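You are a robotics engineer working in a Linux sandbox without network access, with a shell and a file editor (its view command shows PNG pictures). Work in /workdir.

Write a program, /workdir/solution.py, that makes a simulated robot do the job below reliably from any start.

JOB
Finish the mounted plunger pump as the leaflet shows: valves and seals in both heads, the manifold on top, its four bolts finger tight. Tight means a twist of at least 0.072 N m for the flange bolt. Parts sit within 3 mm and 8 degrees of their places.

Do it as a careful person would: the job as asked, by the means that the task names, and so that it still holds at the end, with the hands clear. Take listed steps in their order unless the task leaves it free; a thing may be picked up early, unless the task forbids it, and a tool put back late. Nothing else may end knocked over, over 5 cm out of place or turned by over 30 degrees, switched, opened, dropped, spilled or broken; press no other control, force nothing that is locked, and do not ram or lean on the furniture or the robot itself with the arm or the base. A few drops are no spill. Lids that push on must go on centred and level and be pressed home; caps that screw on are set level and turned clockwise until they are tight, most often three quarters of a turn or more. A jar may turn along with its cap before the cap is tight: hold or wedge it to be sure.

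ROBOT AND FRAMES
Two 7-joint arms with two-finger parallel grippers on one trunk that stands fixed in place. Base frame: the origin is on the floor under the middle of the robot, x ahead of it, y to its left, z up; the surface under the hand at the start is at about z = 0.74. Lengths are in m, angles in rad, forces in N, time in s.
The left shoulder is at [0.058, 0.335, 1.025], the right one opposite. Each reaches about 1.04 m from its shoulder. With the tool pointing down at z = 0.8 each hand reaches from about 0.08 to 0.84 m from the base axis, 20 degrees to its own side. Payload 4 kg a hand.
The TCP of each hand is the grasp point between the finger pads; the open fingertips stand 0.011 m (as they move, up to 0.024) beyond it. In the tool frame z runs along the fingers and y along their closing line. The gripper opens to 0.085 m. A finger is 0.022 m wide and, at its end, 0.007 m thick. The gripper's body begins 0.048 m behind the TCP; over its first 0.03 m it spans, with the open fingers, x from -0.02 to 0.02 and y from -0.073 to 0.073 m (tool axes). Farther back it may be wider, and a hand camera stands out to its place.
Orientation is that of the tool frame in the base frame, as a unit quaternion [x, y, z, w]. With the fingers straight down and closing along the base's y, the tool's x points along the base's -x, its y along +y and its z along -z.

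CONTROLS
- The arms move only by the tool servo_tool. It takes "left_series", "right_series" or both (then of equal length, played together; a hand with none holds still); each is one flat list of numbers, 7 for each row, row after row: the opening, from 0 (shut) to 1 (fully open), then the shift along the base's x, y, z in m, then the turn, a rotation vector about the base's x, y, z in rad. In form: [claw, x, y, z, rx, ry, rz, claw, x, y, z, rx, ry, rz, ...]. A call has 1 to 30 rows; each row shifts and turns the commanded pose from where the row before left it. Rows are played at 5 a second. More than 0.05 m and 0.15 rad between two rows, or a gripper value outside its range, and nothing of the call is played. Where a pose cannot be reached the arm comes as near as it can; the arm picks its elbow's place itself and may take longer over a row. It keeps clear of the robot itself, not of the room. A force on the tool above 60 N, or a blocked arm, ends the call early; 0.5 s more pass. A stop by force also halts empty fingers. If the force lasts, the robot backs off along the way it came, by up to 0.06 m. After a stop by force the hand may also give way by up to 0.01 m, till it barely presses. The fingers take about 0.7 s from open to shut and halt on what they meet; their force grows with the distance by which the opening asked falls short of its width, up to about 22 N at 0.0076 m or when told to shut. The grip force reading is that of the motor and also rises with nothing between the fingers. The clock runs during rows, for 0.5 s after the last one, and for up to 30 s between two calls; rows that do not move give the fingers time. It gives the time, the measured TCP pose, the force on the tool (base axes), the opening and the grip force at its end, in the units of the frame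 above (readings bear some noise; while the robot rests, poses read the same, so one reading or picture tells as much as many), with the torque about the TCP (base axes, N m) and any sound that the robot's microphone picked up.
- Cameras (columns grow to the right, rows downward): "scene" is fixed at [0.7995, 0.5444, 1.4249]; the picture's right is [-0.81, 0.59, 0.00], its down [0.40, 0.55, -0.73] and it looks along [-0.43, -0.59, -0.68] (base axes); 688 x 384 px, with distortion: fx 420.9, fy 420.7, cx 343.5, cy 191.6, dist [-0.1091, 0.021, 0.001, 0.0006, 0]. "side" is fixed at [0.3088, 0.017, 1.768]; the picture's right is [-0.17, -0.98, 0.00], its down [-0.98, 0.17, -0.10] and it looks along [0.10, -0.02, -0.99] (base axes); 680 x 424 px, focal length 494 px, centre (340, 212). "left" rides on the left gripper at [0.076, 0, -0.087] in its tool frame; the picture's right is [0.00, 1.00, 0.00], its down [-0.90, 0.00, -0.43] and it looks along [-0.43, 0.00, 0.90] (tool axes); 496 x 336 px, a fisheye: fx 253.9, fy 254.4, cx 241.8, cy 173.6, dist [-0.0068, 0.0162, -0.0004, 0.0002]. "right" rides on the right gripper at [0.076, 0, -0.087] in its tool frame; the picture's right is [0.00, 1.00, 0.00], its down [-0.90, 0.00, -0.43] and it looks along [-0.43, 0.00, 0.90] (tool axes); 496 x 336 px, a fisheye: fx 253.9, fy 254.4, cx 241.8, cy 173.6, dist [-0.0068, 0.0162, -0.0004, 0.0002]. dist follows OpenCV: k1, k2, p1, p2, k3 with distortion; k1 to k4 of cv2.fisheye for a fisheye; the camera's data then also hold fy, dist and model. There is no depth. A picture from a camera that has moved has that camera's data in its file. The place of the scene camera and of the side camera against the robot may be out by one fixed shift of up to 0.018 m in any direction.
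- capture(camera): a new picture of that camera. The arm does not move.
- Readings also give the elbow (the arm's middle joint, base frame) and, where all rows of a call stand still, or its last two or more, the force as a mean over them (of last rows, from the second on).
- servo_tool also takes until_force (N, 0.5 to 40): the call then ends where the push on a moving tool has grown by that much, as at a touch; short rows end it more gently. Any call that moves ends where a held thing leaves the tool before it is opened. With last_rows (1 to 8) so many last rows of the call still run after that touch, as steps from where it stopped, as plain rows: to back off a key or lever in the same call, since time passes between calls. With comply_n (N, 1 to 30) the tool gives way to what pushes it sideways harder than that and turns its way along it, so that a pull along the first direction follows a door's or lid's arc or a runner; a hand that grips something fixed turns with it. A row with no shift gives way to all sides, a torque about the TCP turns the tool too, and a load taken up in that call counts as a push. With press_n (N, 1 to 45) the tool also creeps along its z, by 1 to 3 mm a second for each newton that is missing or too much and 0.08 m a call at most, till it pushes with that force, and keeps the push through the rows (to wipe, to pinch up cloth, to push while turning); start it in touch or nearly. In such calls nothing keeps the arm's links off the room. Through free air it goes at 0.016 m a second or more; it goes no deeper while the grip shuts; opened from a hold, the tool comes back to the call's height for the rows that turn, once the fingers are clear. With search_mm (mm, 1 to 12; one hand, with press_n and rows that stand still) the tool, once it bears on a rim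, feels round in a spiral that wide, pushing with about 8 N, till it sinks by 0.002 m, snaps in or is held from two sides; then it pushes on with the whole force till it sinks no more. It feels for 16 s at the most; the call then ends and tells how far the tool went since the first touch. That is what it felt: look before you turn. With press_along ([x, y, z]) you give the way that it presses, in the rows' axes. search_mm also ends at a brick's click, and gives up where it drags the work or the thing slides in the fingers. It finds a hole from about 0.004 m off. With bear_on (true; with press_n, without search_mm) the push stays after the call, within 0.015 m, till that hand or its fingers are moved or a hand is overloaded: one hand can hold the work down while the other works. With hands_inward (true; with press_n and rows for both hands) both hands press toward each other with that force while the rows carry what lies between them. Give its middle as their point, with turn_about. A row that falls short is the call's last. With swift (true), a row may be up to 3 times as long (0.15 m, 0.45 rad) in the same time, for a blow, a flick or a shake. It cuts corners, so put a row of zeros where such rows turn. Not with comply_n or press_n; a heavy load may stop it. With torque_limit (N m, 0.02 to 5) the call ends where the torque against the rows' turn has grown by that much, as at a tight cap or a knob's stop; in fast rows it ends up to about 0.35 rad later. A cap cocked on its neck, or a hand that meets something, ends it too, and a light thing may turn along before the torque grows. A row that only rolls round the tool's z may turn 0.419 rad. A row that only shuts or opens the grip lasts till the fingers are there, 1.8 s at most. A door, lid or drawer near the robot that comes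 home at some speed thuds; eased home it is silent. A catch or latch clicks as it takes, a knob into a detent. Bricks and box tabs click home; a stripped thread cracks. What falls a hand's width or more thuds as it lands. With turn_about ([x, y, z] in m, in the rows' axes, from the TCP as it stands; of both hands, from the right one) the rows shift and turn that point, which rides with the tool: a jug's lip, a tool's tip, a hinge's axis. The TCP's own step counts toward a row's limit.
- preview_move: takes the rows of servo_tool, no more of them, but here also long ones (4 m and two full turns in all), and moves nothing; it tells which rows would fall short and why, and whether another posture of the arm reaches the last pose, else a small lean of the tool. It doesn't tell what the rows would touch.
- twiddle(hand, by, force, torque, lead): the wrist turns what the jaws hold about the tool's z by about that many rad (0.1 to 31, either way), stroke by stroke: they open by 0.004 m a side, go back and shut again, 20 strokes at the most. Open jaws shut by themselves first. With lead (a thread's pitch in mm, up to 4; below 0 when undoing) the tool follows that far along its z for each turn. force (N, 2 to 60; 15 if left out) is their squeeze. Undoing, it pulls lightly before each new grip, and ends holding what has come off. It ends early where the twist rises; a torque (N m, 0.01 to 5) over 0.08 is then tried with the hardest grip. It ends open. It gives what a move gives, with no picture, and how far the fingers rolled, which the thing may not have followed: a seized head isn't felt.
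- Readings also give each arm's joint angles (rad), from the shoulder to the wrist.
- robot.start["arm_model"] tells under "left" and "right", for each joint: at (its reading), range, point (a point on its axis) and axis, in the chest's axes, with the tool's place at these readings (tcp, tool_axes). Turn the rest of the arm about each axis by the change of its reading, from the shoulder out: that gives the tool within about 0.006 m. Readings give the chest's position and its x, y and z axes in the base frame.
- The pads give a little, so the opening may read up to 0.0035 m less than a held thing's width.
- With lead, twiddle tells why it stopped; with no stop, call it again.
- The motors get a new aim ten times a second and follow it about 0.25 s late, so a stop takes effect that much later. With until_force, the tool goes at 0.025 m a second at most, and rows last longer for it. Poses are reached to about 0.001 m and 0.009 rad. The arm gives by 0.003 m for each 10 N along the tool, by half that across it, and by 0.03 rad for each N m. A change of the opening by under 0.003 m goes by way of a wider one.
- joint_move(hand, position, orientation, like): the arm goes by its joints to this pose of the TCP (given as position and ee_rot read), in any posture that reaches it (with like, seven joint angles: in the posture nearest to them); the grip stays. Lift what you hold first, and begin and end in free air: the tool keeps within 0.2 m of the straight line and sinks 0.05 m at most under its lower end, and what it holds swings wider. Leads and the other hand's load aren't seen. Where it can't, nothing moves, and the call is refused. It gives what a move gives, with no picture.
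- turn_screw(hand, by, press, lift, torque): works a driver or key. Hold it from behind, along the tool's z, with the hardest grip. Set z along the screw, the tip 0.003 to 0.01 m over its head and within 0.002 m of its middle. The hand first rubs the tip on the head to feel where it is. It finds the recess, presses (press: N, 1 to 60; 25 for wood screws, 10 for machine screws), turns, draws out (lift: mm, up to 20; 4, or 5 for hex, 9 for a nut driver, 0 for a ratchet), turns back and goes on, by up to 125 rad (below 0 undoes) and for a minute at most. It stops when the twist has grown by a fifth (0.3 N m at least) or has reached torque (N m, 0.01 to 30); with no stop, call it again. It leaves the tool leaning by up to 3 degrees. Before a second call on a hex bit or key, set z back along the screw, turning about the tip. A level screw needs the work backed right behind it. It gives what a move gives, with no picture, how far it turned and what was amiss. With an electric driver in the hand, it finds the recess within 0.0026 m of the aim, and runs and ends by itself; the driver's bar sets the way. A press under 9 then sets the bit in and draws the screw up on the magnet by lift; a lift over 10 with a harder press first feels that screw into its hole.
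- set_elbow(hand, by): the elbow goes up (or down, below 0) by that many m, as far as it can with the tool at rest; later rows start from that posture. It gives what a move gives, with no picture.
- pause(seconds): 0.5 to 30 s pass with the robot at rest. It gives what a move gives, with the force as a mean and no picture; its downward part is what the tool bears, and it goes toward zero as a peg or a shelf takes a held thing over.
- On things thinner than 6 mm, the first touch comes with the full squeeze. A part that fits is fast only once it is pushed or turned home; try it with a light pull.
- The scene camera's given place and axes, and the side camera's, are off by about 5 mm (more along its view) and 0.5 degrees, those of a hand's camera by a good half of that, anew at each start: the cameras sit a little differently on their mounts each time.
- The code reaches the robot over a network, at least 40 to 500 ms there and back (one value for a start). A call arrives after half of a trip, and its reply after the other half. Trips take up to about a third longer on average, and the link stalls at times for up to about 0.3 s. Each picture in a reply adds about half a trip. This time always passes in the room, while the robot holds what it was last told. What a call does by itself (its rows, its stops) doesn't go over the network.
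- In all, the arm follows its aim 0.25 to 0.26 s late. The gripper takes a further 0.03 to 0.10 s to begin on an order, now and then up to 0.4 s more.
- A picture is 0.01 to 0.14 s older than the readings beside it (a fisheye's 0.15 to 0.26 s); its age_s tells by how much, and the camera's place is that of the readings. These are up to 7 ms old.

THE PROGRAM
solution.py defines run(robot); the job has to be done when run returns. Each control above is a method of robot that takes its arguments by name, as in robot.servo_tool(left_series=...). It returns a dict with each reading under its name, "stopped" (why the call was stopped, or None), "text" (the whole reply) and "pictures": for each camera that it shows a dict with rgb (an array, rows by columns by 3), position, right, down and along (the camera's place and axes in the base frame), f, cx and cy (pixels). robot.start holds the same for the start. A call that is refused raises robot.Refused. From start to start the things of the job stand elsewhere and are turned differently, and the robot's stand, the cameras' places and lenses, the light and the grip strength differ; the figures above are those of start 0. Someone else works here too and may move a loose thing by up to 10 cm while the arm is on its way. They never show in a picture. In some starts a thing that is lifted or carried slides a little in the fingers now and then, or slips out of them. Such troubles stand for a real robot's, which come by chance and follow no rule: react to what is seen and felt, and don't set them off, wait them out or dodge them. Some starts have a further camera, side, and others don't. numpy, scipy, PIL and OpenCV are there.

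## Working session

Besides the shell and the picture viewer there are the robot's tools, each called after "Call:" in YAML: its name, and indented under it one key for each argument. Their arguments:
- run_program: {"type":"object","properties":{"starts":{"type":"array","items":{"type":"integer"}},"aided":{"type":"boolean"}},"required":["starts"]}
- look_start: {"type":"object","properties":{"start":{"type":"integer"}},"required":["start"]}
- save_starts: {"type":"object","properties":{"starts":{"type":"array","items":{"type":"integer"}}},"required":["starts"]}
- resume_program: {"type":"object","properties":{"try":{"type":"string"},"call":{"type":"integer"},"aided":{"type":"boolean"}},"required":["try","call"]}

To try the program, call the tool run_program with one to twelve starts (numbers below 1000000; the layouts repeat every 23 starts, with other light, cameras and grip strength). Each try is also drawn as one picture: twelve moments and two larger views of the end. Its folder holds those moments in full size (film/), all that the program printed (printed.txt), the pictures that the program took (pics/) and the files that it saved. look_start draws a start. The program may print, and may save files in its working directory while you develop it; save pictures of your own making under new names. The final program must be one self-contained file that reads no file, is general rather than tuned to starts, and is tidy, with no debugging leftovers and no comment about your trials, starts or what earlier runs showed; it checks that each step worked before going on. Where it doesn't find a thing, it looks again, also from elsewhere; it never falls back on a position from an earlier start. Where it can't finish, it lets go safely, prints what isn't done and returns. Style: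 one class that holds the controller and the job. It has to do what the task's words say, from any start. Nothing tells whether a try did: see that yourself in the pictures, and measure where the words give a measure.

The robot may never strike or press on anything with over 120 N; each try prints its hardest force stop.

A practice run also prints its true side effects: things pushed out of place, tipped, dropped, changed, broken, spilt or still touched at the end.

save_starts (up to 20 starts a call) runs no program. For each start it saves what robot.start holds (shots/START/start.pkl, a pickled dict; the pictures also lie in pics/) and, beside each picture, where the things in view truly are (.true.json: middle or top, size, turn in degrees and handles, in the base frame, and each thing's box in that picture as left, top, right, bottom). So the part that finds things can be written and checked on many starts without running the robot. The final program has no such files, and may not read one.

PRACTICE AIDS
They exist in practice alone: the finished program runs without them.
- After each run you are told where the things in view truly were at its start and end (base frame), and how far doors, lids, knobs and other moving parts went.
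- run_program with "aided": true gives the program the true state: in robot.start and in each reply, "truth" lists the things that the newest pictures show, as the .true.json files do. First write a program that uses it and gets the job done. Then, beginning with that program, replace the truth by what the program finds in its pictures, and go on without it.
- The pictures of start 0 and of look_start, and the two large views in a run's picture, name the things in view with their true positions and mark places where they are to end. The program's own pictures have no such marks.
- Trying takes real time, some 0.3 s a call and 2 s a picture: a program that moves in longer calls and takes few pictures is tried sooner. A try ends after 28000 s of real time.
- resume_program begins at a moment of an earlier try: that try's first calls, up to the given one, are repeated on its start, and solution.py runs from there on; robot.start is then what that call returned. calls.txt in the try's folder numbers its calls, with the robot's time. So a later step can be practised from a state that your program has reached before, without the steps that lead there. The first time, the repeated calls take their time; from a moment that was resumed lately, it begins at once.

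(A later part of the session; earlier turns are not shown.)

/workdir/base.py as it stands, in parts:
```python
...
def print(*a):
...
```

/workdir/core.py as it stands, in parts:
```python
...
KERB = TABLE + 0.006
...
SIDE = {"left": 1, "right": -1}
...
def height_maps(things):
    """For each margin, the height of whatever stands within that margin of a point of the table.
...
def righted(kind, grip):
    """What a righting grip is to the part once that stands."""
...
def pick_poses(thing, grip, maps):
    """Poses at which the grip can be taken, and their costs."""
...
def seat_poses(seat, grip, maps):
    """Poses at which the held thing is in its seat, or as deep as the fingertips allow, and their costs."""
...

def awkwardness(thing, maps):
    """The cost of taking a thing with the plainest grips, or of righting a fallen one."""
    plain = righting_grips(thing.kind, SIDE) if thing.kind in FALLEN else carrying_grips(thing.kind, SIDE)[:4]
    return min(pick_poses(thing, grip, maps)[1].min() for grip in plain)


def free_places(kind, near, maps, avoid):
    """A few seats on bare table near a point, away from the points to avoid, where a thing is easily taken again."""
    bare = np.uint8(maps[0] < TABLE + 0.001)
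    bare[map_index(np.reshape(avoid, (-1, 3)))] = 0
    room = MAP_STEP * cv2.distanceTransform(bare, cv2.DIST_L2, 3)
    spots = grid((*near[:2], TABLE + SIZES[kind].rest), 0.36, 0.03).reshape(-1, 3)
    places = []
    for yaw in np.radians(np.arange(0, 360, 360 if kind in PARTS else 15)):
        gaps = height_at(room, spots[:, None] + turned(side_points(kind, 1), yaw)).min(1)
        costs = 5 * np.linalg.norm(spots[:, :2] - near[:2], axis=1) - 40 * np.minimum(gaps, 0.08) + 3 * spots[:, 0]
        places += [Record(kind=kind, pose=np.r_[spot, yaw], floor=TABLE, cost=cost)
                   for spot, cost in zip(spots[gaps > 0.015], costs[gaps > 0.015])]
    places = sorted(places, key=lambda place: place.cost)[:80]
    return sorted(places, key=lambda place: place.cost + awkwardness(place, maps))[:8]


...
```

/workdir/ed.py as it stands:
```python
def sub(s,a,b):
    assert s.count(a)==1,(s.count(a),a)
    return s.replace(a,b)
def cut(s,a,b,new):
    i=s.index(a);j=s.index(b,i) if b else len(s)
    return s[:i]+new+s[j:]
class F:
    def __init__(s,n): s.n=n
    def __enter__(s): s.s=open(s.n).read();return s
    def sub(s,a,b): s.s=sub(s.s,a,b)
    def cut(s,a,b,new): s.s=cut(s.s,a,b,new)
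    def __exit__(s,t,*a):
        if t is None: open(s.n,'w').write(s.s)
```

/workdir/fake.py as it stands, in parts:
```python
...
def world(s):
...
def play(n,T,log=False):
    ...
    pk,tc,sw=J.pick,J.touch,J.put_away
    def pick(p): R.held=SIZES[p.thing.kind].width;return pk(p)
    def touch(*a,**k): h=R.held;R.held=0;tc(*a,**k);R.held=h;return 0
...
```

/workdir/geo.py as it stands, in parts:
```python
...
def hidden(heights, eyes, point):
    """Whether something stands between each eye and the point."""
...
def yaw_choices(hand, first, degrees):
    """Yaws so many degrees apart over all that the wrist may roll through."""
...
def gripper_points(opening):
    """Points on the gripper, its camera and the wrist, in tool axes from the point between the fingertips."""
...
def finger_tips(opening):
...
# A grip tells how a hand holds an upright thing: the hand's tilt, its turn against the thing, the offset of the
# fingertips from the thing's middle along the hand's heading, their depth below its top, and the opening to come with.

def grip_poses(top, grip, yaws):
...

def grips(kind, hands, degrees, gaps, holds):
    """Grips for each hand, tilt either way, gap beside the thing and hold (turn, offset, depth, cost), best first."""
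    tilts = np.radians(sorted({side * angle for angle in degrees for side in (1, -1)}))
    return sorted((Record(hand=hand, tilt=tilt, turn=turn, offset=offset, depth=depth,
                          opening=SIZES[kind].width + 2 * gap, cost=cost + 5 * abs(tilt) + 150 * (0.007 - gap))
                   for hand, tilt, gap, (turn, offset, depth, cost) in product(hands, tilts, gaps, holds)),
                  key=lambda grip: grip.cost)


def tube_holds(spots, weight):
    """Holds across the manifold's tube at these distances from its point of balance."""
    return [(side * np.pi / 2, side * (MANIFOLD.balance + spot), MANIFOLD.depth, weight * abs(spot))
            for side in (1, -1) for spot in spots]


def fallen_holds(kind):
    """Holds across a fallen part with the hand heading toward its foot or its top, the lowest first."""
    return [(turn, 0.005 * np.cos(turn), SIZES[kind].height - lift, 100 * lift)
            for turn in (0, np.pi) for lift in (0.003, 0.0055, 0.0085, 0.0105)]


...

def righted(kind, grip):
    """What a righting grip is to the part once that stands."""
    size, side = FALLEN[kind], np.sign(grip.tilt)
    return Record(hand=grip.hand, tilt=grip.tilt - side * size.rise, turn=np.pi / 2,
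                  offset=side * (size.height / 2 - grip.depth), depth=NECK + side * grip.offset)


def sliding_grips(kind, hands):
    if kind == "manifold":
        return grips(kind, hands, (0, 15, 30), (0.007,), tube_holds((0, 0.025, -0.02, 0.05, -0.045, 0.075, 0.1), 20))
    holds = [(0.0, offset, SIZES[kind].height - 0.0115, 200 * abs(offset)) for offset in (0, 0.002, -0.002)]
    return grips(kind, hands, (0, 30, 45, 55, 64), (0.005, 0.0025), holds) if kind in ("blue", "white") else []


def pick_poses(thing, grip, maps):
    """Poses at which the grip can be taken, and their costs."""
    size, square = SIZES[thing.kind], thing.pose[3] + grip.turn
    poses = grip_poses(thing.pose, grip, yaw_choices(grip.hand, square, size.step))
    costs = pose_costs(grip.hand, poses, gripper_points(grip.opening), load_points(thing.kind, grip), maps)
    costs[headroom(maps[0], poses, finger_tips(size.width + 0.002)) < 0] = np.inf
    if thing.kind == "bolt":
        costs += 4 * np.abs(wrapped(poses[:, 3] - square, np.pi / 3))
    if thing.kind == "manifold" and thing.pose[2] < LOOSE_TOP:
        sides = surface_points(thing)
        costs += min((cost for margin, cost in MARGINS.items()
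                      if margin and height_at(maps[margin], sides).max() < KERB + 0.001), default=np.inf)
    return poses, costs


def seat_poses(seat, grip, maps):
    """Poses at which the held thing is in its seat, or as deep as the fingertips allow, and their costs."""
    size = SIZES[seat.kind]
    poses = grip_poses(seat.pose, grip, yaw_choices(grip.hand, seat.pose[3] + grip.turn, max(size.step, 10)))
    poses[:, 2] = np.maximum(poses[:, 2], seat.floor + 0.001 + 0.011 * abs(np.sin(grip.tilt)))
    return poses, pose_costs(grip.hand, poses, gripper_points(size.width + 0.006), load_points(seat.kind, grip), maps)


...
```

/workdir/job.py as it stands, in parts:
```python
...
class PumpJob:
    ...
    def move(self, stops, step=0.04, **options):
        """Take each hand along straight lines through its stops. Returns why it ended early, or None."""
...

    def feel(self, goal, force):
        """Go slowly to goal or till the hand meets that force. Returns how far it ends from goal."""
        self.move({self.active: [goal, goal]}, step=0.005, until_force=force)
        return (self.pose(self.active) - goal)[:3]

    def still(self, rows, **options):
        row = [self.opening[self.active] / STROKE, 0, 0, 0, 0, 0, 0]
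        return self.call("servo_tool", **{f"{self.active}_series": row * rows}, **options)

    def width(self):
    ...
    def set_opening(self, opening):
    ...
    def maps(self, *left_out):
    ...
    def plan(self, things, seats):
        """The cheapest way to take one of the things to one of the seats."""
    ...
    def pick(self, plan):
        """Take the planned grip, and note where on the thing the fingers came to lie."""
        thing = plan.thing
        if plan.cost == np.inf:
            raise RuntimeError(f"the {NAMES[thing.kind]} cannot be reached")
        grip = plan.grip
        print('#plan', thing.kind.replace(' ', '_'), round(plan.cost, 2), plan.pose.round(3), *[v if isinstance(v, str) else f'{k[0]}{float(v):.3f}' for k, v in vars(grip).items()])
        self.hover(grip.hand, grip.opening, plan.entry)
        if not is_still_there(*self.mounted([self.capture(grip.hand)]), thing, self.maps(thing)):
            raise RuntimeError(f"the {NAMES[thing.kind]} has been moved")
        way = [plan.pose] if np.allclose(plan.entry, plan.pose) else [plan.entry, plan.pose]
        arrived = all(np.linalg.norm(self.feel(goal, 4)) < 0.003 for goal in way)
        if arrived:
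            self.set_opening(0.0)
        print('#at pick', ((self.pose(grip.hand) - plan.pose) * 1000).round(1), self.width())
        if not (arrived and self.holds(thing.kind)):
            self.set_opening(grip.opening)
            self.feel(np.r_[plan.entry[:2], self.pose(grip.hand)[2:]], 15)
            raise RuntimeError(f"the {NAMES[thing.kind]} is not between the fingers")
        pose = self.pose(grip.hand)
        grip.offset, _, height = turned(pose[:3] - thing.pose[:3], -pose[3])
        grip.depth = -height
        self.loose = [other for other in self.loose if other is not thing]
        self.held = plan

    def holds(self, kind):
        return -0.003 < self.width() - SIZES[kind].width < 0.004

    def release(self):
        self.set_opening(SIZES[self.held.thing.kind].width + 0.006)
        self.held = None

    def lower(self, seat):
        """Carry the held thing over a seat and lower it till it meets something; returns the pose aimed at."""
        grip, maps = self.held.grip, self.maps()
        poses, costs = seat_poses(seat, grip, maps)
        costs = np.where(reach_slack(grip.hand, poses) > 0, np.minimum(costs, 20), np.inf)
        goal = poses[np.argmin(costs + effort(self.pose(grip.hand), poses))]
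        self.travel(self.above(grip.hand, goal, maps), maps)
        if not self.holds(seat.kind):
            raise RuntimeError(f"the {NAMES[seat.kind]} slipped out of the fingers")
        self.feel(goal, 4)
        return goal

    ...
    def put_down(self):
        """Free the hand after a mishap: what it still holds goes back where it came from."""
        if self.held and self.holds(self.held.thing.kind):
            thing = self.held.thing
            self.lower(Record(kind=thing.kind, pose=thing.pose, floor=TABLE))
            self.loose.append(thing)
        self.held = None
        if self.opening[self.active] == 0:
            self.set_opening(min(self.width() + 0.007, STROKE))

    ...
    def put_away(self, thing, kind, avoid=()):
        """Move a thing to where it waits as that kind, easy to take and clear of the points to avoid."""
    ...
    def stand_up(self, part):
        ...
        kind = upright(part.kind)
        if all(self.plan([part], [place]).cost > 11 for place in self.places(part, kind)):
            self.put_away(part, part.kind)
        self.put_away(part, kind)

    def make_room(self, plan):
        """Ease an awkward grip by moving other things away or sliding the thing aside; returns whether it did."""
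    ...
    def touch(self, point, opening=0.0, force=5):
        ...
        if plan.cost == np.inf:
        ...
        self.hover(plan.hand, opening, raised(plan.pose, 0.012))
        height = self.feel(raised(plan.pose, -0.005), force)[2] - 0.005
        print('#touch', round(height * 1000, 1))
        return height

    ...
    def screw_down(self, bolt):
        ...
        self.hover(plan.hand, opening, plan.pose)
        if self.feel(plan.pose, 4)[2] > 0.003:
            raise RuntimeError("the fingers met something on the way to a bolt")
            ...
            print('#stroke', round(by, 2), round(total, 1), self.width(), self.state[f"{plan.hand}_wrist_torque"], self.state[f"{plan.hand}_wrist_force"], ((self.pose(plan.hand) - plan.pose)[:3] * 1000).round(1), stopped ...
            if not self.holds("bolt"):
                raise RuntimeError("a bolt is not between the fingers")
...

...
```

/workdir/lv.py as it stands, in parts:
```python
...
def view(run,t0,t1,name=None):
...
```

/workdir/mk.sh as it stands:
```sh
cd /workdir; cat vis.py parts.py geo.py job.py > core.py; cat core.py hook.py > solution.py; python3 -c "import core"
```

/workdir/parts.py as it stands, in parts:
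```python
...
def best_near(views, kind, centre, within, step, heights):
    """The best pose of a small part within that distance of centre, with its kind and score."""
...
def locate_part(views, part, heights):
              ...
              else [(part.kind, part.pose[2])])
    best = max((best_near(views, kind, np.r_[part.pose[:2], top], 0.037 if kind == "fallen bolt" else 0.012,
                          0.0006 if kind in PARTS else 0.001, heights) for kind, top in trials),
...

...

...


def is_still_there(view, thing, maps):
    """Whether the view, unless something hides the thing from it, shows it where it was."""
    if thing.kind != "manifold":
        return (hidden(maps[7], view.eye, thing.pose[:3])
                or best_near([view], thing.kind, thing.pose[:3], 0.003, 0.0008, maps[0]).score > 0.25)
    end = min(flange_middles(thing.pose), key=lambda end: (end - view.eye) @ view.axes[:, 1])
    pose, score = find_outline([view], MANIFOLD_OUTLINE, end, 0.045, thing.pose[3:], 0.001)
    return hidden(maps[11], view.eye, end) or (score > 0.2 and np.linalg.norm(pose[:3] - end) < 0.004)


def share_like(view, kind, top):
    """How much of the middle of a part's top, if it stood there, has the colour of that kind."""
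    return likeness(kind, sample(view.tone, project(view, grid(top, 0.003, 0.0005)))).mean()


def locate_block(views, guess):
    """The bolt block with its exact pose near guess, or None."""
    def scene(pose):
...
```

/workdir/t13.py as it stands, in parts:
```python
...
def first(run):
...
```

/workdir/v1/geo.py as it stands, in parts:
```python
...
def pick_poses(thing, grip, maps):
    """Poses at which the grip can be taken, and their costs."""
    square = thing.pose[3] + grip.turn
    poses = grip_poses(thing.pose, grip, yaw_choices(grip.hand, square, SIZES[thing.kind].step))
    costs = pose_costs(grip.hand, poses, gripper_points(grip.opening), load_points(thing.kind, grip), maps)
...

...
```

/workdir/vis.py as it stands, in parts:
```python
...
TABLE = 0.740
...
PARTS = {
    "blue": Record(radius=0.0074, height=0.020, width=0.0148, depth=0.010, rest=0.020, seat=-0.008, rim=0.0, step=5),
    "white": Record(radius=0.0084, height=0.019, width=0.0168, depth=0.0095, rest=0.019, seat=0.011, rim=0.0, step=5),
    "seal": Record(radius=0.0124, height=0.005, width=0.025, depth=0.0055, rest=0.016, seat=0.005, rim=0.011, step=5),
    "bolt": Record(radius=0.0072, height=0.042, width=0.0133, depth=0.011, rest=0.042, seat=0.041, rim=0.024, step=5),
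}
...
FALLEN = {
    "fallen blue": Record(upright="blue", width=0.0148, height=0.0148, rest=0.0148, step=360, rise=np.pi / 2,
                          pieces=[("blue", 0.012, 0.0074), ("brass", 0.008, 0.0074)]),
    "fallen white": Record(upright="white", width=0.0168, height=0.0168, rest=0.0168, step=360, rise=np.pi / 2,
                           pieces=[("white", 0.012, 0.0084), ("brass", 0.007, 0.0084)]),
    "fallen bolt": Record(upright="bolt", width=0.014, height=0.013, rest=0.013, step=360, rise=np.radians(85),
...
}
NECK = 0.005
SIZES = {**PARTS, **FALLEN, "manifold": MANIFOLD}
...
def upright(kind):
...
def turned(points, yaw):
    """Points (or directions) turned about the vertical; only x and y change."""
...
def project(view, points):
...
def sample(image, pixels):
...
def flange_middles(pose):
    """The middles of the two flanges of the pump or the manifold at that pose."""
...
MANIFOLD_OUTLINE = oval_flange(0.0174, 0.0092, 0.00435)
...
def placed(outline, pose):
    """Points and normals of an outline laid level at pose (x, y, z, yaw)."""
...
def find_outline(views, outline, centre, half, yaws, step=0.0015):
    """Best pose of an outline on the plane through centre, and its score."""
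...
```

```bash
cd /workdir && grep -h "#at pick" runs/01[5-8]_*/out.txt | sed -e 's/.*\[\(.*\)\] .*/\1/' | python3 -c "
import sys,numpy as np
A=np.array([[float(x) for x in l.split()] for l in sys.stdin if len(l.split())==5]);print(len(A));print(np.percentile(np.abs(A),[50,90,99,100],axis=0).round(1))
n=np.linalg.norm(A[:,:3],axis=1);print(A[np.argsort(-n)[:12]])"
```

```text
303
[[ 0.5  0.4  0.5  2.1  2. ]
 [ 1.3  1.2  1.1  5.6  4.9]
 [ 2.1  1.8  1.8  7.8  7.6]
 [ 3.   2.3  4.3  9.6 10.1]]
[[ 0.8  0.2  4.3 -1.5  1.9]
 [ 3.   0.7  0.4 -0.8 -5.8]
 [-2.7 -0.4 -1.4 -2.  -0. ]
 [-0.4  1.8  2.1  2.4 -0. ]
 [ 2.   1.5  0.3  3.  -0.6]
 [-1.4 -1.8 -1.  -2.9  1.3]
 [-1.5  0.6  1.8 -4.7  1.4]
 [ 2.1  0.6 -0.9 -0.9 -4.9]
 [ 1.2  1.9  0.7 -6.9  1.1]
 [ 2.2  0.2  0.8 -0.9 -2.8]
 [ 0.2 -2.3  0.1 -0.8 -6.7]
 [-1.9  1.3  0.1  4.  -3.8]]
```

```bash
cd /workdir && cat > e1.py <<'EOF'
from ed import F
with F('vis.py') as f:
    f.sub('NECK = 0.005','NECK = 0.010')
with F('parts.py') as f:
    f.cut('def is_still_there','def share_like','''def is_still_there(view, thing, maps):
    """Whether the view shows an upright thing where it was, as far as it can show it."""
    def shows(points):
        return sample(view.clear, project(view, points)[None]).min() > 0.9 and not hidden(maps[7], view.eye, points.mean(0))

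    def is_flange_at(end):
        pose, score = find_outline([view], MANIFOLD_OUTLINE, end, 0.045, thing.pose[3:], 0.001)
        return score > 0.2 and np.linalg.norm(pose[:3] - end) < 0.004

    if thing.kind == "manifold":
        ends = [end for end in flange_middles(thing.pose) if shows(placed(MANIFOLD_OUTLINE, np.r_[end, thing.pose[3]])[0])]
        return not ends or any(map(is_flange_at, ends))
    return (thing.kind in FALLEN or not shows(thing.pose[None, :3])
            or best_near([view], thing.kind, thing.pose[:3], 0.003, 0.0008, maps[0]).score > 0.25)


''')
    f.sub('0.037 if kind == "fallen bolt" else 0.012','0.032 if kind == "fallen bolt" else 0.013')
with F('geo.py') as f:
    f.sub('''# fingertips from the thing's middle along the hand's heading, their depth below its top, and the opening to come with.''',
          '''# fingertips from the thing's middle along the hand's heading, their depth below its top, the thing's width between
# them, and the opening to come with.''')
    f.cut('def grips(','def tube_holds','''def grips(width, hands, degrees, gaps, holds):
    """Grips for each hand, tilt either way, gap beside the thing and hold (turn, offset, depth, cost), best first."""
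    tilts = np.radians(sorted({side * angle for angle in degrees for side in (1, -1)}))
    return sorted((Record(hand=hand, tilt=tilt, turn=turn, offset=offset, depth=depth, width=width,
                          opening=width + 2 * gap, cost=cost + 5 * abs(tilt) + 150 * (0.007 - gap))
                   for hand, tilt, gap, (turn, offset, depth, cost) in product(hands, tilts, gaps, holds)),
                  key=lambda grip: grip.cost)


''')
    f.cut('def fallen_holds','def righted','''def fallen_holds(kind, turns, offsets):
    """Holds on a fallen part, from near the table to a little above its middle."""
    return [(turn, offset, SIZES[kind].height - lift, 100 * lift + 200 * abs(offset))
            for turn, offset, lift in product(turns, offsets, (0.003, 0.0055, 0.0085, 0.0105))]


def carrying_grips(kind, hands):
    """Grips for carrying a thing as it rests, best first. A fallen valve may also be taken by its two ends."""
    size = SIZES[kind]
    if kind == "manifold":
        return grips(size.width, hands, (0, 8, 15, 22), (0.007, 0.004), tube_holds((0, 0.012, -0.008), 60))
    if kind in FALLEN:
        across = grips(size.width, hands, (0, 15, 30), (0.007, 0.004), fallen_holds(kind, (0, np.pi), (0,)))
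        endwise = grips(PARTS[size.upright].height, hands, (0, 15, 30), (0.004,),
                        fallen_holds(kind, (np.pi / 2, -np.pi / 2), (0.006, -0.006)))
        return sorted(across + endwise * (kind != "fallen bolt"), key=lambda grip: grip.cost)
    holds = [(np.pi / 2, offset, depth, 200 * abs(offset) + 300 * (size.depth - depth))
             for offset in (0, 0.005, -0.005) for depth in (size.depth, 0.004 if kind == "seal" else 0.006)]
    return grips(size.width, hands, (0, 8, 15, 22, 30, 38, 45), (0.007, 0.004), holds)


def righting_grips(kind, hands):
    """Grips on a fallen part whose fingers slant toward its foot: tilting the hand the other way stands it up."""
    slanting = grips(SIZES[kind].width, hands, (38, 52), (0.007, 0.004), fallen_holds(kind, (0, np.pi), (0,)))
    return [grip for grip in slanting if grip.tilt * np.cos(grip.turn) > 0]


''')
    f.sub('turn=np.pi / 2,\n                  offset=side','turn=np.pi / 2, width=grip.width,\n                  offset=side')
    f.cut('def sliding_grips','def pick_poses','''def sliding_grips(kind, hands):
    size = SIZES[kind]
    if kind == "manifold":
        spots = (0, 0.025, -0.02, 0.05, -0.045, 0.075, 0.1)
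        return grips(size.width, hands, (0, 15, 30), (0.007,), tube_holds(spots, 20))
    holds = [(0.0, offset, size.height - 0.0115, 200 * abs(offset)) for offset in (0, 0.002, -0.002)]
    return grips(size.width, hands, (0, 30, 45, 55, 64), (0.005, 0.0025), holds) if kind in ("blue", "white") else []


''')
    f.sub('''    size, square = SIZES[thing.kind], thing.pose[3] + grip.turn
    poses = grip_poses(thing.pose, grip, yaw_choices(grip.hand, square, size.step))''','''    square = thing.pose[3] + grip.turn
    poses = grip_poses(thing.pose, grip, yaw_choices(grip.hand, square, SIZES[thing.kind].step))''')
    f.sub('finger_tips(size.width + 0.002)','finger_tips(grip.width + 0.002)')
    f.sub('''    size = SIZES[seat.kind]
    poses = grip_poses(seat.pose, grip, yaw_choices(grip.hand, seat.pose[3] + grip.turn, max(size.step, 10)))''','''    yaws = yaw_choices(grip.hand, seat.pose[3] + grip.turn, max(SIZES[seat.kind].step, 10))
    poses = grip_poses(seat.pose, grip, yaws)''')
    f.sub('gripper_points(size.width + 0.006)','gripper_points(grip.width + 0.006)')
with F('job.py') as f:
    f.cut('    def feel(','    def still(','''    def feel(self, goal, force):
        """Go slowly to goal or till the hand meets that force. Returns how far short of goal it ends."""
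        way = (goal - self.pose(self.active))[:3]
        self.move({self.active: [goal, goal]}, step=0.005, until_force=force)
        return (goal - self.pose(self.active))[:3] @ way / (np.linalg.norm(way) + 1e-9)

''')
    f.sub('all(np.linalg.norm(self.feel(goal, 4)) < 0.003 for goal in way)','all(self.feel(goal, 4) < 0.004 for goal in way)')
    f.sub('''self.holds(thing.kind)):
            self.set_opening(grip.opening)
            self.feel(np.r_[plan.entry[:2], self.pose(grip.hand)[2:]], 15)
''','''self.holds(grip.width)):
            self.set_opening(grip.opening)
            for entry in way[:-1]:
                self.feel(np.r_[entry[:2], self.pose(grip.hand)[2:]], 15)
''')
    f.sub('''    def holds(self, kind):
        return -0.003 < self.width() - SIZES[kind].width < 0.004''','''    def holds(self, width):
        return -0.003 < self.width() - width < 0.004''')
    f.sub('SIZES[self.held.thing.kind].width + 0.006','self.held.grip.width + 0.006')
    f.sub('self.holds(seat.kind)','self.holds(grip.width)')
    f.sub('self.holds(self.held.thing.kind)','self.holds(self.held.grip.width)')
    f.sub('self.holds("bolt")','self.holds(PARTS["bolt"].width)')
    f.sub('force)[2] - 0.005','force) - 0.005')
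    f.sub('self.feel(plan.pose, 4)[2] > 0.003','self.feel(plan.pose, 4) > 0.003')
    f.sub('''            self.put_away(part, part.kind)
''','''            lifting = self.plan([part], [Record(kind=part.kind, pose=part.pose, floor=TABLE)])
            if lifting.cost > 11:
                self.make_room(lifting)
            self.put_away(part, part.kind)
''')
EOF
python3 e1.py && sh mk.sh && cat > t27.py <<'EOF'
# offline: fallen parts in given layouts
import sys
from fake import *
def case(n,kind,pose):
    T=world(n%23);t=min((t for t in T if t.kind==upright(kind)),key=lambda t:np.linalg.norm(t.pose[:2]-pose[:2]));t.kind=kind;t.pose=np.array(pose);t.pose[:2]+=turned([.005,0],t.pose[3])
    play(n,T,True)
case(299,'fallen blue',np.array([0.3497,0.0618,0.7548,0.4363]))
case(312,'fallen blue',np.array([0.3696,0.1957,0.7548,5.5851]))
EOF
sed -i 's/def pick(p): R.held=SIZES\[p.thing.kind\].width;return pk(p)/def pick(p): R.held=p.grip.width if p.cost<np.inf else 0;return pk(p)/' fake.py && time python3 t27.py | grep -v "plan \(bolt\|seal\)" | cut -c1-220
```

```text
#plan blue 0.09 [0.551 0.252 0.75  1.78  0.   ] left t0.000 t1.571 o0.000 d0.010 w0.015 o0.029 c0.000
#plan fallen_blue 6.42 [ 0.357  0.058  0.748  2.007 -0.524] left t-0.524 t1.571 o-0.006 d0.006 w0.020 o0.028 c5.118
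#put [0.324 0.184 0.755 2.618]
299 138 33 57 ['Trouble: the fallen blue suction valve cannot be reached.'] #away:fallen_blue fa6.42 #away:blue []
#plan blue 0.08 [ 0.46   0.12   0.75  -0.698  0.   ] right t0.000 t1.571 o0.000 d0.010 w0.015 o0.029 c0.000
#plan fallen_blue 2.54 [0.37  0.188 0.743 0.873 0.   ] left t0.000 t1.571 o-0.006 d0.012 w0.020 o0.028 c1.950
#put [0.343 0.432 0.755 1.309]
#plan fallen_blue 4.25 [0.343 0.432 0.748 1.309 0.663] left t0.663 t0.000 o0.000 d0.006 w0.015 o0.029 c4.166
#put [0.343 0.432 0.76  0.   ]
#plan blue 0.08 [0.343 0.432 0.75  1.396 0.   ] left t0.000 t1.571 o0.000 d0.010 w0.015 o0.029 c0.000
#plan white 0.49 [0.519 0.14  0.75  1.449 0.   ] left t0.000 t1.571 o0.000 d0.009 w0.017 o0.031 c0.000
#plan white 0.09 [0.646 0.2   0.75  0.925 0.   ] left t0.000 t1.571 o0.000 d0.009 w0.017 o0.031 c0.000
#plan manifold 0.56 [ 0.32  -0.015  0.75  -1.658  0.   ] right t0.000 t1.571 o-0.038 d0.014 w0.015 o0.029 c0.000
312 577 69 79 [] #away:fallen_blue fa2.54 #away:blue fa4.25 bo3.11 ['3.14', '3.14', '2.09', '3.14']
real	2m16.502s
user	2m7.776s
sys	0m6.994s
```

```bash
cd /workdir && cat > t28.py <<'EOF'
from fake import *
T=world(0);T+=[Record(kind="edges", pose=np.r_[T[0].pose[:2],KERB,0])]
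T=[t for t in T if t.kind!='blue']+[Record(kind='trunk',pose=np.array([0,0,TABLE,0]))]
t0=time.time();maps=height_maps(T);print('maps',time.time()-t0)
th=Record(kind='fallen blue',pose=np.array([0.324,0.184,0.7548,2.618]))
t0=time.time();print(awkwardness(th,maps),time.time()-t0)
for g in righting_grips(th.kind,SIDE):
    p,c=pick_poses(th,g,maps)
    if c.min()<np.inf: print(vars(g),c.min())
t0=time.time();P=free_places('blue',th.pose,maps,());print(time.time()-t0,[(p.pose[:2].round(2),round(p.cost,1)) for p in P])
t0=time.time();P=free_places('fallen blue',np.array([.35,.06,0,0]),maps,());print(time.time()-t0,[(p.pose.round(2),round(p.cost,1),awkwardness(p,maps)) for p in P])
EOF
python3 t28.py | cut -c1-1200
```

```text
maps 0.15113210678100586
0.0 0.1526801586151123
{'hand': 'right', 'tilt': np.float64(-0.6632251157578453), 'turn': 3.141592653589793, 'offset': 0, 'depth': 0.0063, 'width': 0.0148, 'opening': 0.0288, 'cost': np.float64(4.166125578789226)} 0.0
{'hand': 'right', 'tilt': np.float64(-0.6632251157578453), 'turn': 3.141592653589793, 'offset': 0, 'depth': 0.0043, 'width': 0.0148, 'opening': 0.0288, 'cost': np.float64(4.366125578789227)} 0.0
{'hand': 'right', 'tilt': np.float64(-0.6632251157578453), 'turn': 3.141592653589793, 'offset': 0, 'depth': 0.0063, 'width': 0.0148, 'opening': 0.0228, 'cost': np.float64(4.616125578789227)} 0.0
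{'hand': 'right', 'tilt': np.float64(-0.6632251157578453), 'turn': 3.141592653589793, 'offset': 0, 'depth': 0.0043, 'width': 0.0148, 'opening': 0.0228, 'cost': np.float64(4.816125578789227)} 0.0
9.731192588806152 [(array([0.32, 0.18]), np.float64(-2.1)), (array([0.35, 0.18]), np.float64(-1.3)), (array([0.32, 0.15]), np.float64(-1.1)), (array([0.29, 0.18]), np.float64(-1.1)), (array([0.32, 0.21]), np.float64(-1.1)), (array([0.29, 0.15]), np.float64(-1.0)), (array([0.29, 0.21]), np.float64(-1.0)), (array([0.29, 0.12]), np.float64(-0.9))]
15.765697240829468 [(array([0.32, 0.18, 0.75, 1.57]), np.float64(-1.5), np.float64(0.0)), (array([0.32, 0.18, 0.75, 4.71]), np.float64(-1.5), np.float64(0.0)), (array([0.32, 0.18, 0.75, 1.31]), np.float64(-1.4), np.float64(0.0)), (array([0.32, 0.18, 0.75, 1.83]), np.float64(-1.4), np.float64(0.0)), (array([0.32, 0.18, 0.75, 3.14]), np.float64(-1.4), np.float64(0.0)), (array([0.32, 0.18, 0.75, 4.45]), np.float64(-1.4), np.float64(0.0)), (array([0.32, 0.18, 0.75, 4.19]), np.float64(-1.4), np.float64(0.0)), (array([0.32, 0.18, 0.75, 2.62]), np.float64(-1.4), np.float64(0.0))]
```

```bash
cd /workdir && cat > e2.py <<'EOF'
from ed import F
with F('geo.py') as f:
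    f.cut('def awkwardness','def free_places','''def awkwardness(thing, maps):
    """The cost of taking a thing with the plainest grips, or of standing a fallen one up where it lies."""
    def righting(grip):
        cost = pick_poses(thing, grip, maps)[1].min()
        return cost if cost == np.inf else cost + seat_poses(seat, righted(thing.kind, grip), maps)[1].min()

    if thing.kind not in FALLEN:
        return min(pick_poses(thing, grip, maps)[1].min() for grip in carrying_grips(thing.kind, SIDE)[:4])
    kind = upright(thing.kind)
    seat = Record(kind=kind, pose=np.r_[thing.pose[:2], TABLE + PARTS[kind].rest, 0], floor=TABLE)
    return min(righting(grip) for grip in righting_grips(thing.kind, SIDE)[:16])


''')
    f.sub('360 if kind in PARTS else 15','360 if kind in PARTS else 45 if kind in FALLEN else 15')
    f.sub('''    places = sorted(places, key=lambda place: place.cost)[:80]
    return sorted(places, key=lambda place: place.cost + awkwardness(place, maps))[:8]
''','''    best = []
    for place in sorted(places, key=lambda place: place.cost)[:120]:
        if len(best) == 8 and place.cost >= best[-1].cost:
            break
        place.cost += awkwardness(place, maps)
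        best = sorted([*best, place], key=lambda place: place.cost)[:8]
    return best
''')
EOF
python3 e2.py && sh mk.sh && python3 - <<'EOF'
from core import *
for k in FALLEN: print([(g.hand[0],round(np.degrees(g.tilt)),round(g.depth,4),round(g.opening,3)) for g in righting_grips(k,SIDE)[:16]])
EOF
time python3 t27.py | grep -v "plan \(bolt\|seal\)" | cut -c1-220
```

```text
[('l', -38, 0.0118, 0.029), ('l', 38, 0.0118, 0.029), ('r', -38, 0.0118, 0.029), ('r', 38, 0.0118, 0.029), ('l', -38, 0.0093, 0.029), ('l', 38, 0.0093, 0.029), ('r', -38, 0.0093, 0.029), ('r', 38, 0.0093, 0.029), ('l', -38, 0.0118, 0.023), ('l', 38, 0.0118, 0.023), ('r', -38, 0.0118, 0.023), ('r', 38, 0.0118, 0.023), ('l', -38, 0.0063, 0.029), ('l', 38, 0.0063, 0.029), ('r', -38, 0.0063, 0.029), ('r', 38, 0.0063, 0.029)]
[('l', -38, 0.0138, 0.031), ('l', 38, 0.0138, 0.031), ('r', -38, 0.0138, 0.031), ('r', 38, 0.0138, 0.031), ('l', -38, 0.0113, 0.031), ('l', 38, 0.0113, 0.031), ('r', -38, 0.0113, 0.031), ('r', 38, 0.0113, 0.031), ('l', -38, 0.0138, 0.025), ('l', 38, 0.0138, 0.025), ('r', -38, 0.0138, 0.025), ('r', 38, 0.0138, 0.025), ('l', -38, 0.0083, 0.031), ('l', 38, 0.0083, 0.031), ('r', -38, 0.0083, 0.031), ('r', 38, 0.0083, 0.031)]
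[('l', -38, 0.01, 0.028), ('l', 38, 0.01, 0.028), ('r', -38, 0.01, 0.028), ('r', 38, 0.01, 0.028), ('l', -38, 0.0075, 0.028), ('l', 38, 0.0075, 0.028), ('r', -38, 0.0075, 0.028), ('r', 38, 0.0075, 0.028), ('l', -38, 0.01, 0.022), ('l', 38, 0.01, 0.022), ('r', -38, 0.01, 0.022), ('r', 38, 0.01, 0.022), ('l', -38, 0.0045, 0.028), ('l', 38, 0.0045, 0.028), ('r', -38, 0.0045, 0.028), ('r', 38, 0.0045, 0.028)]
#plan blue 0.09 [0.551 0.252 0.75  1.78  0.   ] left t0.000 t1.571 o0.000 d0.010 w0.015 o0.029 c0.000
#plan fallen_blue 6.4 [ 0.357  0.058  0.748  2.007 -0.524] left t-0.524 t1.571 o-0.006 d0.006 w0.020 o0.028 c5.118
#put [0.294 0.064 0.755 4.712]
#plan fallen_blue 4.3 [0.294 0.064 0.748 4.712 0.663] left t0.663 t0.000 o0.000 d0.006 w0.015 o0.029 c4.166
#put [0.354 0.184 0.76  0.   ]
#plan blue 0.08 [0.354 0.184 0.75  4.189 0.   ] left t0.000 t1.571 o0.000 d0.010 w0.015 o0.029 c0.000
#plan white 0.09 [0.609 0.136 0.75  3.543 0.   ] left t0.000 t1.571 o0.000 d0.009 w0.017 o0.031 c0.000
#plan white 0.09 [0.354 0.091 0.75  3.456 0.   ] left t0.000 t1.571 o0.000 d0.009 w0.017 o0.031 c0.000
#plan manifold 0.12 [ 0.333 -0.191  0.75  -1.658  0.   ] right t0.000 t-1.571 o0.038 d0.014 w0.015 o0.029 c0.000
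299 576 69 50 [] #away:fallen_blue fa6.4 #away:blue fa4.3 ['3.14', '3.14', '3.14', '3.14']
#plan blue 0.08 [ 0.46   0.12   0.75  -0.698  0.   ] right t0.000 t1.571 o0.000 d0.010 w0.015 o0.029 c0.000
#plan fallen_blue 2.34 [0.37  0.188 0.743 0.873 0.   ] left t0.000 t1.571 o-0.006 d0.012 w0.020 o0.028 c1.950
#put [0.343 0.432 0.755 5.498]
#plan fallen_blue 4.31 [0.343 0.432 0.748 5.498 0.663] left t0.663 t0.000 o0.000 d0.006 w0.015 o0.029 c4.166
#put [0.343 0.432 0.76  0.   ]
#plan blue 0.08 [0.343 0.432 0.75  4.712 0.   ] left t0.000 t1.571 o0.000 d0.010 w0.015 o0.029 c0.000
#plan white 0.52 [0.519 0.14  0.75  4.59  0.   ] left t0.000 t1.571 o0.000 d0.009 w0.017 o0.031 c0.000
#plan white 0.15 [0.646 0.2   0.75  2.758 0.   ] left t0.000 t1.571 o0.000 d0.009 w0.017 o0.031 c0.000
#plan manifold 0.56 [ 0.32  -0.015  0.75  -1.658  0.   ] right t0.000 t1.571 o-0.038 d0.014 w0.015 o0.029 c0.000
312 586 69 56 [] #away:fallen_blue #away:blue fa4.31 bo3.11 ['3.14', '3.14', '2.09', '3.14']
real	1m46.642s
user	1m36.536s
sys	0m9.343s
```

```bash
cd /workdir && echo "ATTEMPTS=3" >> drop.py && cat core.py drop.py hook.py > solution.py
```

```text
(no output)
```

Call:
run_program:
  starts: [299,300,304,308,312,319]
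  aided: true

```text
start 299: the program ran to its end; ended at 469 s after 185 calls; force stops 0; side effects: none; picture: runs/019_start299/film.png
truly, at the start (base frame, m): blue suction valve middle [0.552, 0.252, 0.75], turned 137.0 degrees; white delivery valve middle [0.609, 0.136, 0.75], turned -58.0 degrees; black port seal middle [0.47, 0.291, 0.753], turned -95.0 degrees; blue suction valve middle [0.306, 0.046, 0.75], turned -126.0 degrees; white delivery valve middle [0.354, 0.091, 0.75], turned 103.0 degrees; black port seal middle [0.474, 0.336, 0.753], turned -95.0 degrees; delivery manifold middle [0.335, -0.17, 0.764], turned -95.0 degrees; flange bolt middle [0.527, -0.222, 0.761], turned 31.0 degrees; flange bolt middle [0.634, -0.094, 0.761], turned 6.0 degrees; flange bolt middle [0.655, -0.04, 0.761], turned 166.0 degrees; flange bolt middle [0.49, -0.155, 0.761], turned -121.0 degrees; red valve dish middle [0.433, 0.317, 0.746], turned -95.0 degrees; drilled bolt block middle [0.455, -0.25, 0.754], turned -90.0 degrees; pump leaflet middle [0.81, -0.043, 0.873], turned -91.0 degrees
truly, at the end (base frame, m): blue suction valve middle [0.525, -0.071, 0.803], turned 137.0 degrees; white delivery valve middle [0.609, 0.136, 0.75], turned -58.0 degrees; black port seal middle [0.47, 0.291, 0.753], turned -95.0 degrees; blue suction valve middle [0.388, 0.082, 0.747], turned 66.0 degrees; white delivery valve middle [0.356, 0.097, 0.75], turned 97.0 degrees; black port seal middle [0.474, 0.336, 0.753], turned -95.0 degrees; delivery manifold middle [0.335, -0.17, 0.764], turned -95.0 degrees; flange bolt middle [0.527, -0.222, 0.761], turned 31.0 degrees; flange bolt middle [0.634, -0.094, 0.761], turned 6.0 degrees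; flange bolt middle [0.655, -0.04, 0.761], turned 166.0 degrees; flange bolt middle [0.49, -0.155, 0.761], turned -121.0 degrees; red valve dish middle [0.433, 0.317, 0.746], turned -95.0 degrees; drilled bolt block middle [0.455, -0.25, 0.754], turned -90.0 degrees
[  459.4] Not finished (too many attempts at one step). Still to fit: blue suction valve, white delivery valve, white delivery valve, port seal, port seal, manifold, flange bolt, flange bolt, flange bolt, flange bolt. Bolts not tight: 4.

start 300: the program ran to its end; ended at 795 s after 318 calls; force stops 0; side effects: none; picture: runs/019_start300/film.png
truly, at the start (base frame, m): blue suction valve middle [0.773, 0.236, 0.75], turned -48.0 degrees; white delivery valve middle [0.787, 0.335, 0.75], turned 95.0 degrees; black port seal middle [0.592, 0.308, 0.753], turned -75.0 degrees; blue suction valve middle [0.409, 0.047, 0.75], turned -2.0 degrees; white delivery valve middle [0.563, -0.063, 0.75], turned -93.0 degrees; black port seal middle [0.58, 0.353, 0.753], turned -75.0 degrees; delivery manifold middle [0.488, -0.001, 0.764], turned -91.0 degrees; flange bolt middle [0.554, -0.187, 0.761], turned 48.0 degrees; flange bolt middle [0.417, -0.059, 0.761], turned -97.0 degrees; flange bolt middle [0.612, -0.181, 0.761], turned -111.0 degrees; flange bolt middle [0.571, -0.101, 0.761], turned -90.0 degrees; drilled bolt block middle [0.605, -0.3, 0.754], turned -90.0 degrees; red valve dish middle [0.548, 0.32, 0.746], turned -75.0 degrees
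truly, at the end (base frame, m): blue suction valve middle [0.675, 0.121, 0.803], turned -55.0 degrees; white delivery valve middle [0.675, -0.121, 0.822], turned 72.0 degrees; black port seal middle [0.592, 0.308, 0.753], turned -75.0 degrees; blue suction valve middle [0.675, -0.121, 0.803], turned 3.0 degrees; white delivery valve middle [0.567, -0.057, 0.75], turned -99.0 degrees; black port seal middle [0.58, 0.353, 0.753], turned -75.0 degrees; delivery manifold middle [0.595, 0.182, 0.764], turned -135.0 degrees; flange bolt middle [0.629, -0.277, 0.767], turned 51.0 degrees; flange bolt middle [0.417, -0.059, 0.761], turned -97.0 degrees; flange bolt middle [0.612, -0.181, 0.761], turned -111.0 degrees; flange bolt middle [0.63, -0.325, 0.767], turned -91.0 degrees; red valve dish middle [0.548, 0.32, 0.746], turned -75.0 degrees; drilled bolt block middle [0.605, -0.3, 0.754], turned -90.0 degrees
[  790.1] Not finished (too many attempts at one step). Still to fit: white delivery valve, port seal, port seal, manifold, flange bolt, flange bolt, flange bolt, flange bolt. Bolts not tight: 4.

start 304: the program ran to its end; ended at 1182 s after 600 calls; force stops 0; side effects: none; picture: runs/019_start304/film.png
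truly, at the start (base frame, m): blue suction valve middle [0.408, 0.131, 0.75], turned -76.0 degrees; white delivery valve middle [0.547, 0.23, 0.75], turned -83.0 degrees; black port seal middle [0.485, 0.267, 0.753], turned -90.0 degrees; blue suction valve middle [0.415, 0.165, 0.75], turned 96.0 degrees; white delivery valve middle [0.514, 0.172, 0.75], turned 115.0 degrees; black port seal middle [0.485, 0.313, 0.753], turned -90.0 degrees; delivery manifold middle [0.299, 0.066, 0.764], turned -88.0 degrees; flange bolt middle [0.337, -0.194, 0.761], turned -11.0 degrees; flange bolt middle [0.445, -0.154, 0.761], turned 57.0 degrees; flange bolt middle [0.574, -0.197, 0.761], turned -133.0 degrees; flange bolt middle [0.308, -0.423, 0.761], turned -63.0 degrees; drilled bolt block middle [0.455, -0.3, 0.754], turned -90.0 degrees; red valve dish middle [0.445, 0.29, 0.746], turned -90.0 degrees; pump leaflet middle [0.75, 0.118, 0.873], turned -110.0 degrees
truly, at the end (base frame, m): blue suction valve middle [0.525, 0.121, 0.803], turned -78.0 degrees; white delivery valve middle [0.525, -0.121, 0.822], turned -84.0 degrees; black port seal middle [0.524, 0.121, 0.823], turned -97.0 degrees; blue suction valve middle [0.525, -0.121, 0.803], turned 94.0 degrees; white delivery valve middle [0.525, 0.121, 0.822], turned 122.0 degrees; black port seal middle [0.524, -0.121, 0.823], turned -88.0 degrees; delivery manifold middle [0.525, -0.017, 0.845], turned -90.0 degrees; flange bolt middle [0.552, 0.121, 0.833], turned -30.0 degrees; flange bolt middle [0.498, -0.121, 0.833], turned 11.0 degrees; flange bolt middle [0.498, 0.121, 0.833], turned -162.0 degrees; flange bolt middle [0.552, -0.121, 0.833], turned -73.0 degrees; drilled bolt block middle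 [0.455, -0.3, 0.754], turned -90.0 degrees; red valve dish middle [0.445, 0.29, 0.746], turned -90.0 degrees
[ 1176.8] The pump is finished.

start 308: the program ran to its end; ended at 443 s after 225 calls; force stops 0; side effects: delivery is still touched; picture: runs/019_start308/film.png
truly, at the start (base frame, m): blue suction valve middle [0.563, 0.335, 0.75], turned 141.0 degrees; white delivery valve middle [0.336, 0.325, 0.75], turned -168.0 degrees; black port seal middle [0.485, 0.317, 0.753], turned -90.0 degrees; blue suction valve middle [0.371, 0.085, 0.75], turned -31.0 degrees; white delivery valve middle [0.396, 0.492, 0.75], turned -109.0 degrees; black port seal middle [0.485, 0.363, 0.753], turned -90.0 degrees; delivery manifold middle [0.288, 0.11, 0.764], turned -91.0 degrees; flange bolt middle [0.408, -0.045, 0.761], turned 49.0 degrees; flange bolt middle [0.552, -0.233, 0.761], turned 37.0 degrees; flange bolt middle [0.356, -0.174, 0.761], turned -62.0 degrees; flange bolt middle [0.527, -0.315, 0.761], turned 110.0 degrees; red valve dish middle [0.445, 0.34, 0.746], turned -90.0 degrees; drilled bolt block middle [0.455, -0.25, 0.754], turned -90.0 degrees; pump leaflet middle [0.763, 0.127, 0.873], turned -106.0 degrees
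truly, at the end (base frame, m): blue suction valve middle [0.525, -0.071, 0.803], turned 123.0 degrees; white delivery valve middle [0.358, 0.501, 0.817], turned 95.0 degrees; black port seal middle [0.485, 0.317, 0.753], turned -90.0 degrees; blue suction valve middle [0.525, 0.171, 0.803], turned -29.0 degrees; white delivery valve middle [0.525, -0.071, 0.822], turned -110.0 degrees; black port seal middle [0.485, 0.363, 0.753], turned -90.0 degrees; delivery manifold middle [0.288, 0.11, 0.764], turned -91.0 degrees; flange bolt middle [0.408, -0.045, 0.761], turned 49.0 degrees; flange bolt middle [0.552, -0.233, 0.761], turned 37.0 degrees; flange bolt middle [0.356, -0.174, 0.761], turned -62.0 degrees; flange bolt middle [0.527, -0.315, 0.761], turned 110.0 degrees; red valve dish middle [0.445, 0.34, 0.746], turned -90.0 degrees; drilled bolt block middle [0.455, -0.25, 0.754], turned -90.0 degrees
[  443.0] The hand is not clear: the left hand did not arrive (out of reach).

start 312: the program ran to its end; ended at 652 s after 276 calls; force stops 0; side effects: none; picture: runs/019_start312/film.png
truly, at the start (base frame, m): blue suction valve middle [0.412, 0.119, 0.75], turned 78.0 degrees; white delivery valve middle [0.519, 0.14, 0.75], turned -177.0 degrees; black port seal middle [0.478, 0.243, 0.753], turned -88.0 degrees; blue suction valve middle [0.46, 0.12, 0.75], turned -100.0 degrees; white delivery valve middle [0.646, 0.2, 0.75], turned 123.0 degrees; black port seal middle [0.476, 0.289, 0.753], turned -88.0 degrees; delivery manifold middle [0.318, -0.037, 0.764], turned 85.0 degrees; flange bolt middle [0.553, -0.305, 0.761], turned 3.0 degrees; flange bolt middle [0.349, -0.269, 0.761], turned -106.0 degrees; flange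 bolt middle [0.426, -0.161, 0.761], turned -85.0 degrees; flange bolt middle [0.589, -0.405, 0.761], turned -14.0 degrees; red valve dish middle [0.438, 0.265, 0.746], turned -88.0 degrees; drilled bolt block middle [0.455, -0.35, 0.754], turned -90.0 degrees; pump leaflet middle [0.738, -0.102, 0.873], turned -73.0 degrees
truly, at the end (base frame, m): blue suction valve middle [0.407, 0.056, 0.75], turned -101.0 degrees; white delivery valve middle [0.519, 0.14, 0.75], turned -177.0 degrees; black port seal middle [0.478, 0.243, 0.753], turned -88.0 degrees; blue suction valve middle [0.525, -0.171, 0.803], turned -101.0 degrees; white delivery valve middle [0.646, 0.2, 0.75], turned 123.0 degrees; black port seal middle [0.476, 0.289, 0.753], turned -88.0 degrees; delivery manifold middle [0.318, -0.037, 0.764], turned 85.0 degrees; flange bolt middle [0.553, -0.305, 0.761], turned 3.0 degrees; flange bolt middle [0.349, -0.269, 0.761], turned -106.0 degrees; flange bolt middle [0.426, -0.161, 0.761], turned -85.0 degrees; flange bolt middle [0.589, -0.405, 0.761], turned -14.0 degrees; drilled bolt block middle [0.455, -0.35, 0.754], turned -90.0 degrees; red valve dish middle [0.438, 0.265, 0.746], turned -88.0 degrees
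[  648.3] Not finished (too many attempts at one step). Still to fit: blue suction valve, white delivery valve, white delivery valve, port seal, port seal, manifold, flange bolt, flange bolt, flange bolt, flange bolt. Bolts not tight: 4.

start 319: the program ran to its end; ended at 442 s after 214 calls; force stops 0; side effects: none; picture: runs/019_start319/film.png
truly, at the start (base frame, m): blue suction valve middle [0.399, 0.356, 0.75], turned 66.0 degrees; white delivery valve middle [0.418, 0.24, 0.75], turned -60.0 degrees; black port seal middle [0.555, 0.345, 0.753], turned -91.0 degrees; blue suction valve middle [0.487, 0.243, 0.75], turned -134.0 degrees; white delivery valve middle [0.35, 0.344, 0.75], turned -86.0 degrees; black port seal middle [0.556, 0.391, 0.753], turned -91.0 degrees; delivery manifold middle [0.352, 0.135, 0.764], turned -91.0 degrees; flange bolt middle [0.485, -0.03, 0.761], turned -171.0 degrees; flange bolt middle [0.42, -0.142, 0.761], turned -121.0 degrees; flange bolt middle [0.38, -0.123, 0.761], turned -5.0 degrees; flange bolt middle [0.44, -0.105, 0.761], turned 155.0 degrees; red valve dish middle [0.515, 0.369, 0.746], turned -91.0 degrees; pump leaflet middle [0.77, 0.203, 0.873], turned -76.0 degrees; drilled bolt block middle [0.505, -0.2, 0.754], turned -90.0 degrees
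truly, at the end (base frame, m): blue suction valve middle [0.575, 0.221, 0.803], turned 38.0 degrees; white delivery valve middle [0.373, 0.232, 0.748], turned 71.0 degrees; black port seal middle [0.555, 0.345, 0.753], turned -91.0 degrees; blue suction valve middle [0.575, -0.021, 0.803], turned -142.0 degrees; white delivery valve middle [0.35, 0.344, 0.75], turned -86.0 degrees; black port seal middle [0.556, 0.391, 0.753], turned -91.0 degrees; delivery manifold middle [0.352, 0.135, 0.764], turned -91.0 degrees; flange bolt middle [0.485, -0.03, 0.761], turned -171.0 degrees; flange bolt middle [0.42, -0.142, 0.761], turned -121.0 degrees; flange bolt middle [0.38, -0.123, 0.761], turned -5.0 degrees; flange bolt middle [0.44, -0.105, 0.761], turned 155.0 degrees; red valve dish middle [0.515, 0.369, 0.746], turned -91.0 degrees; drilled bolt block middle [0.505, -0.2, 0.754], turned -90.0 degrees
[  442.2] The hand is not clear: the left hand did not arrive (out of reach).
```

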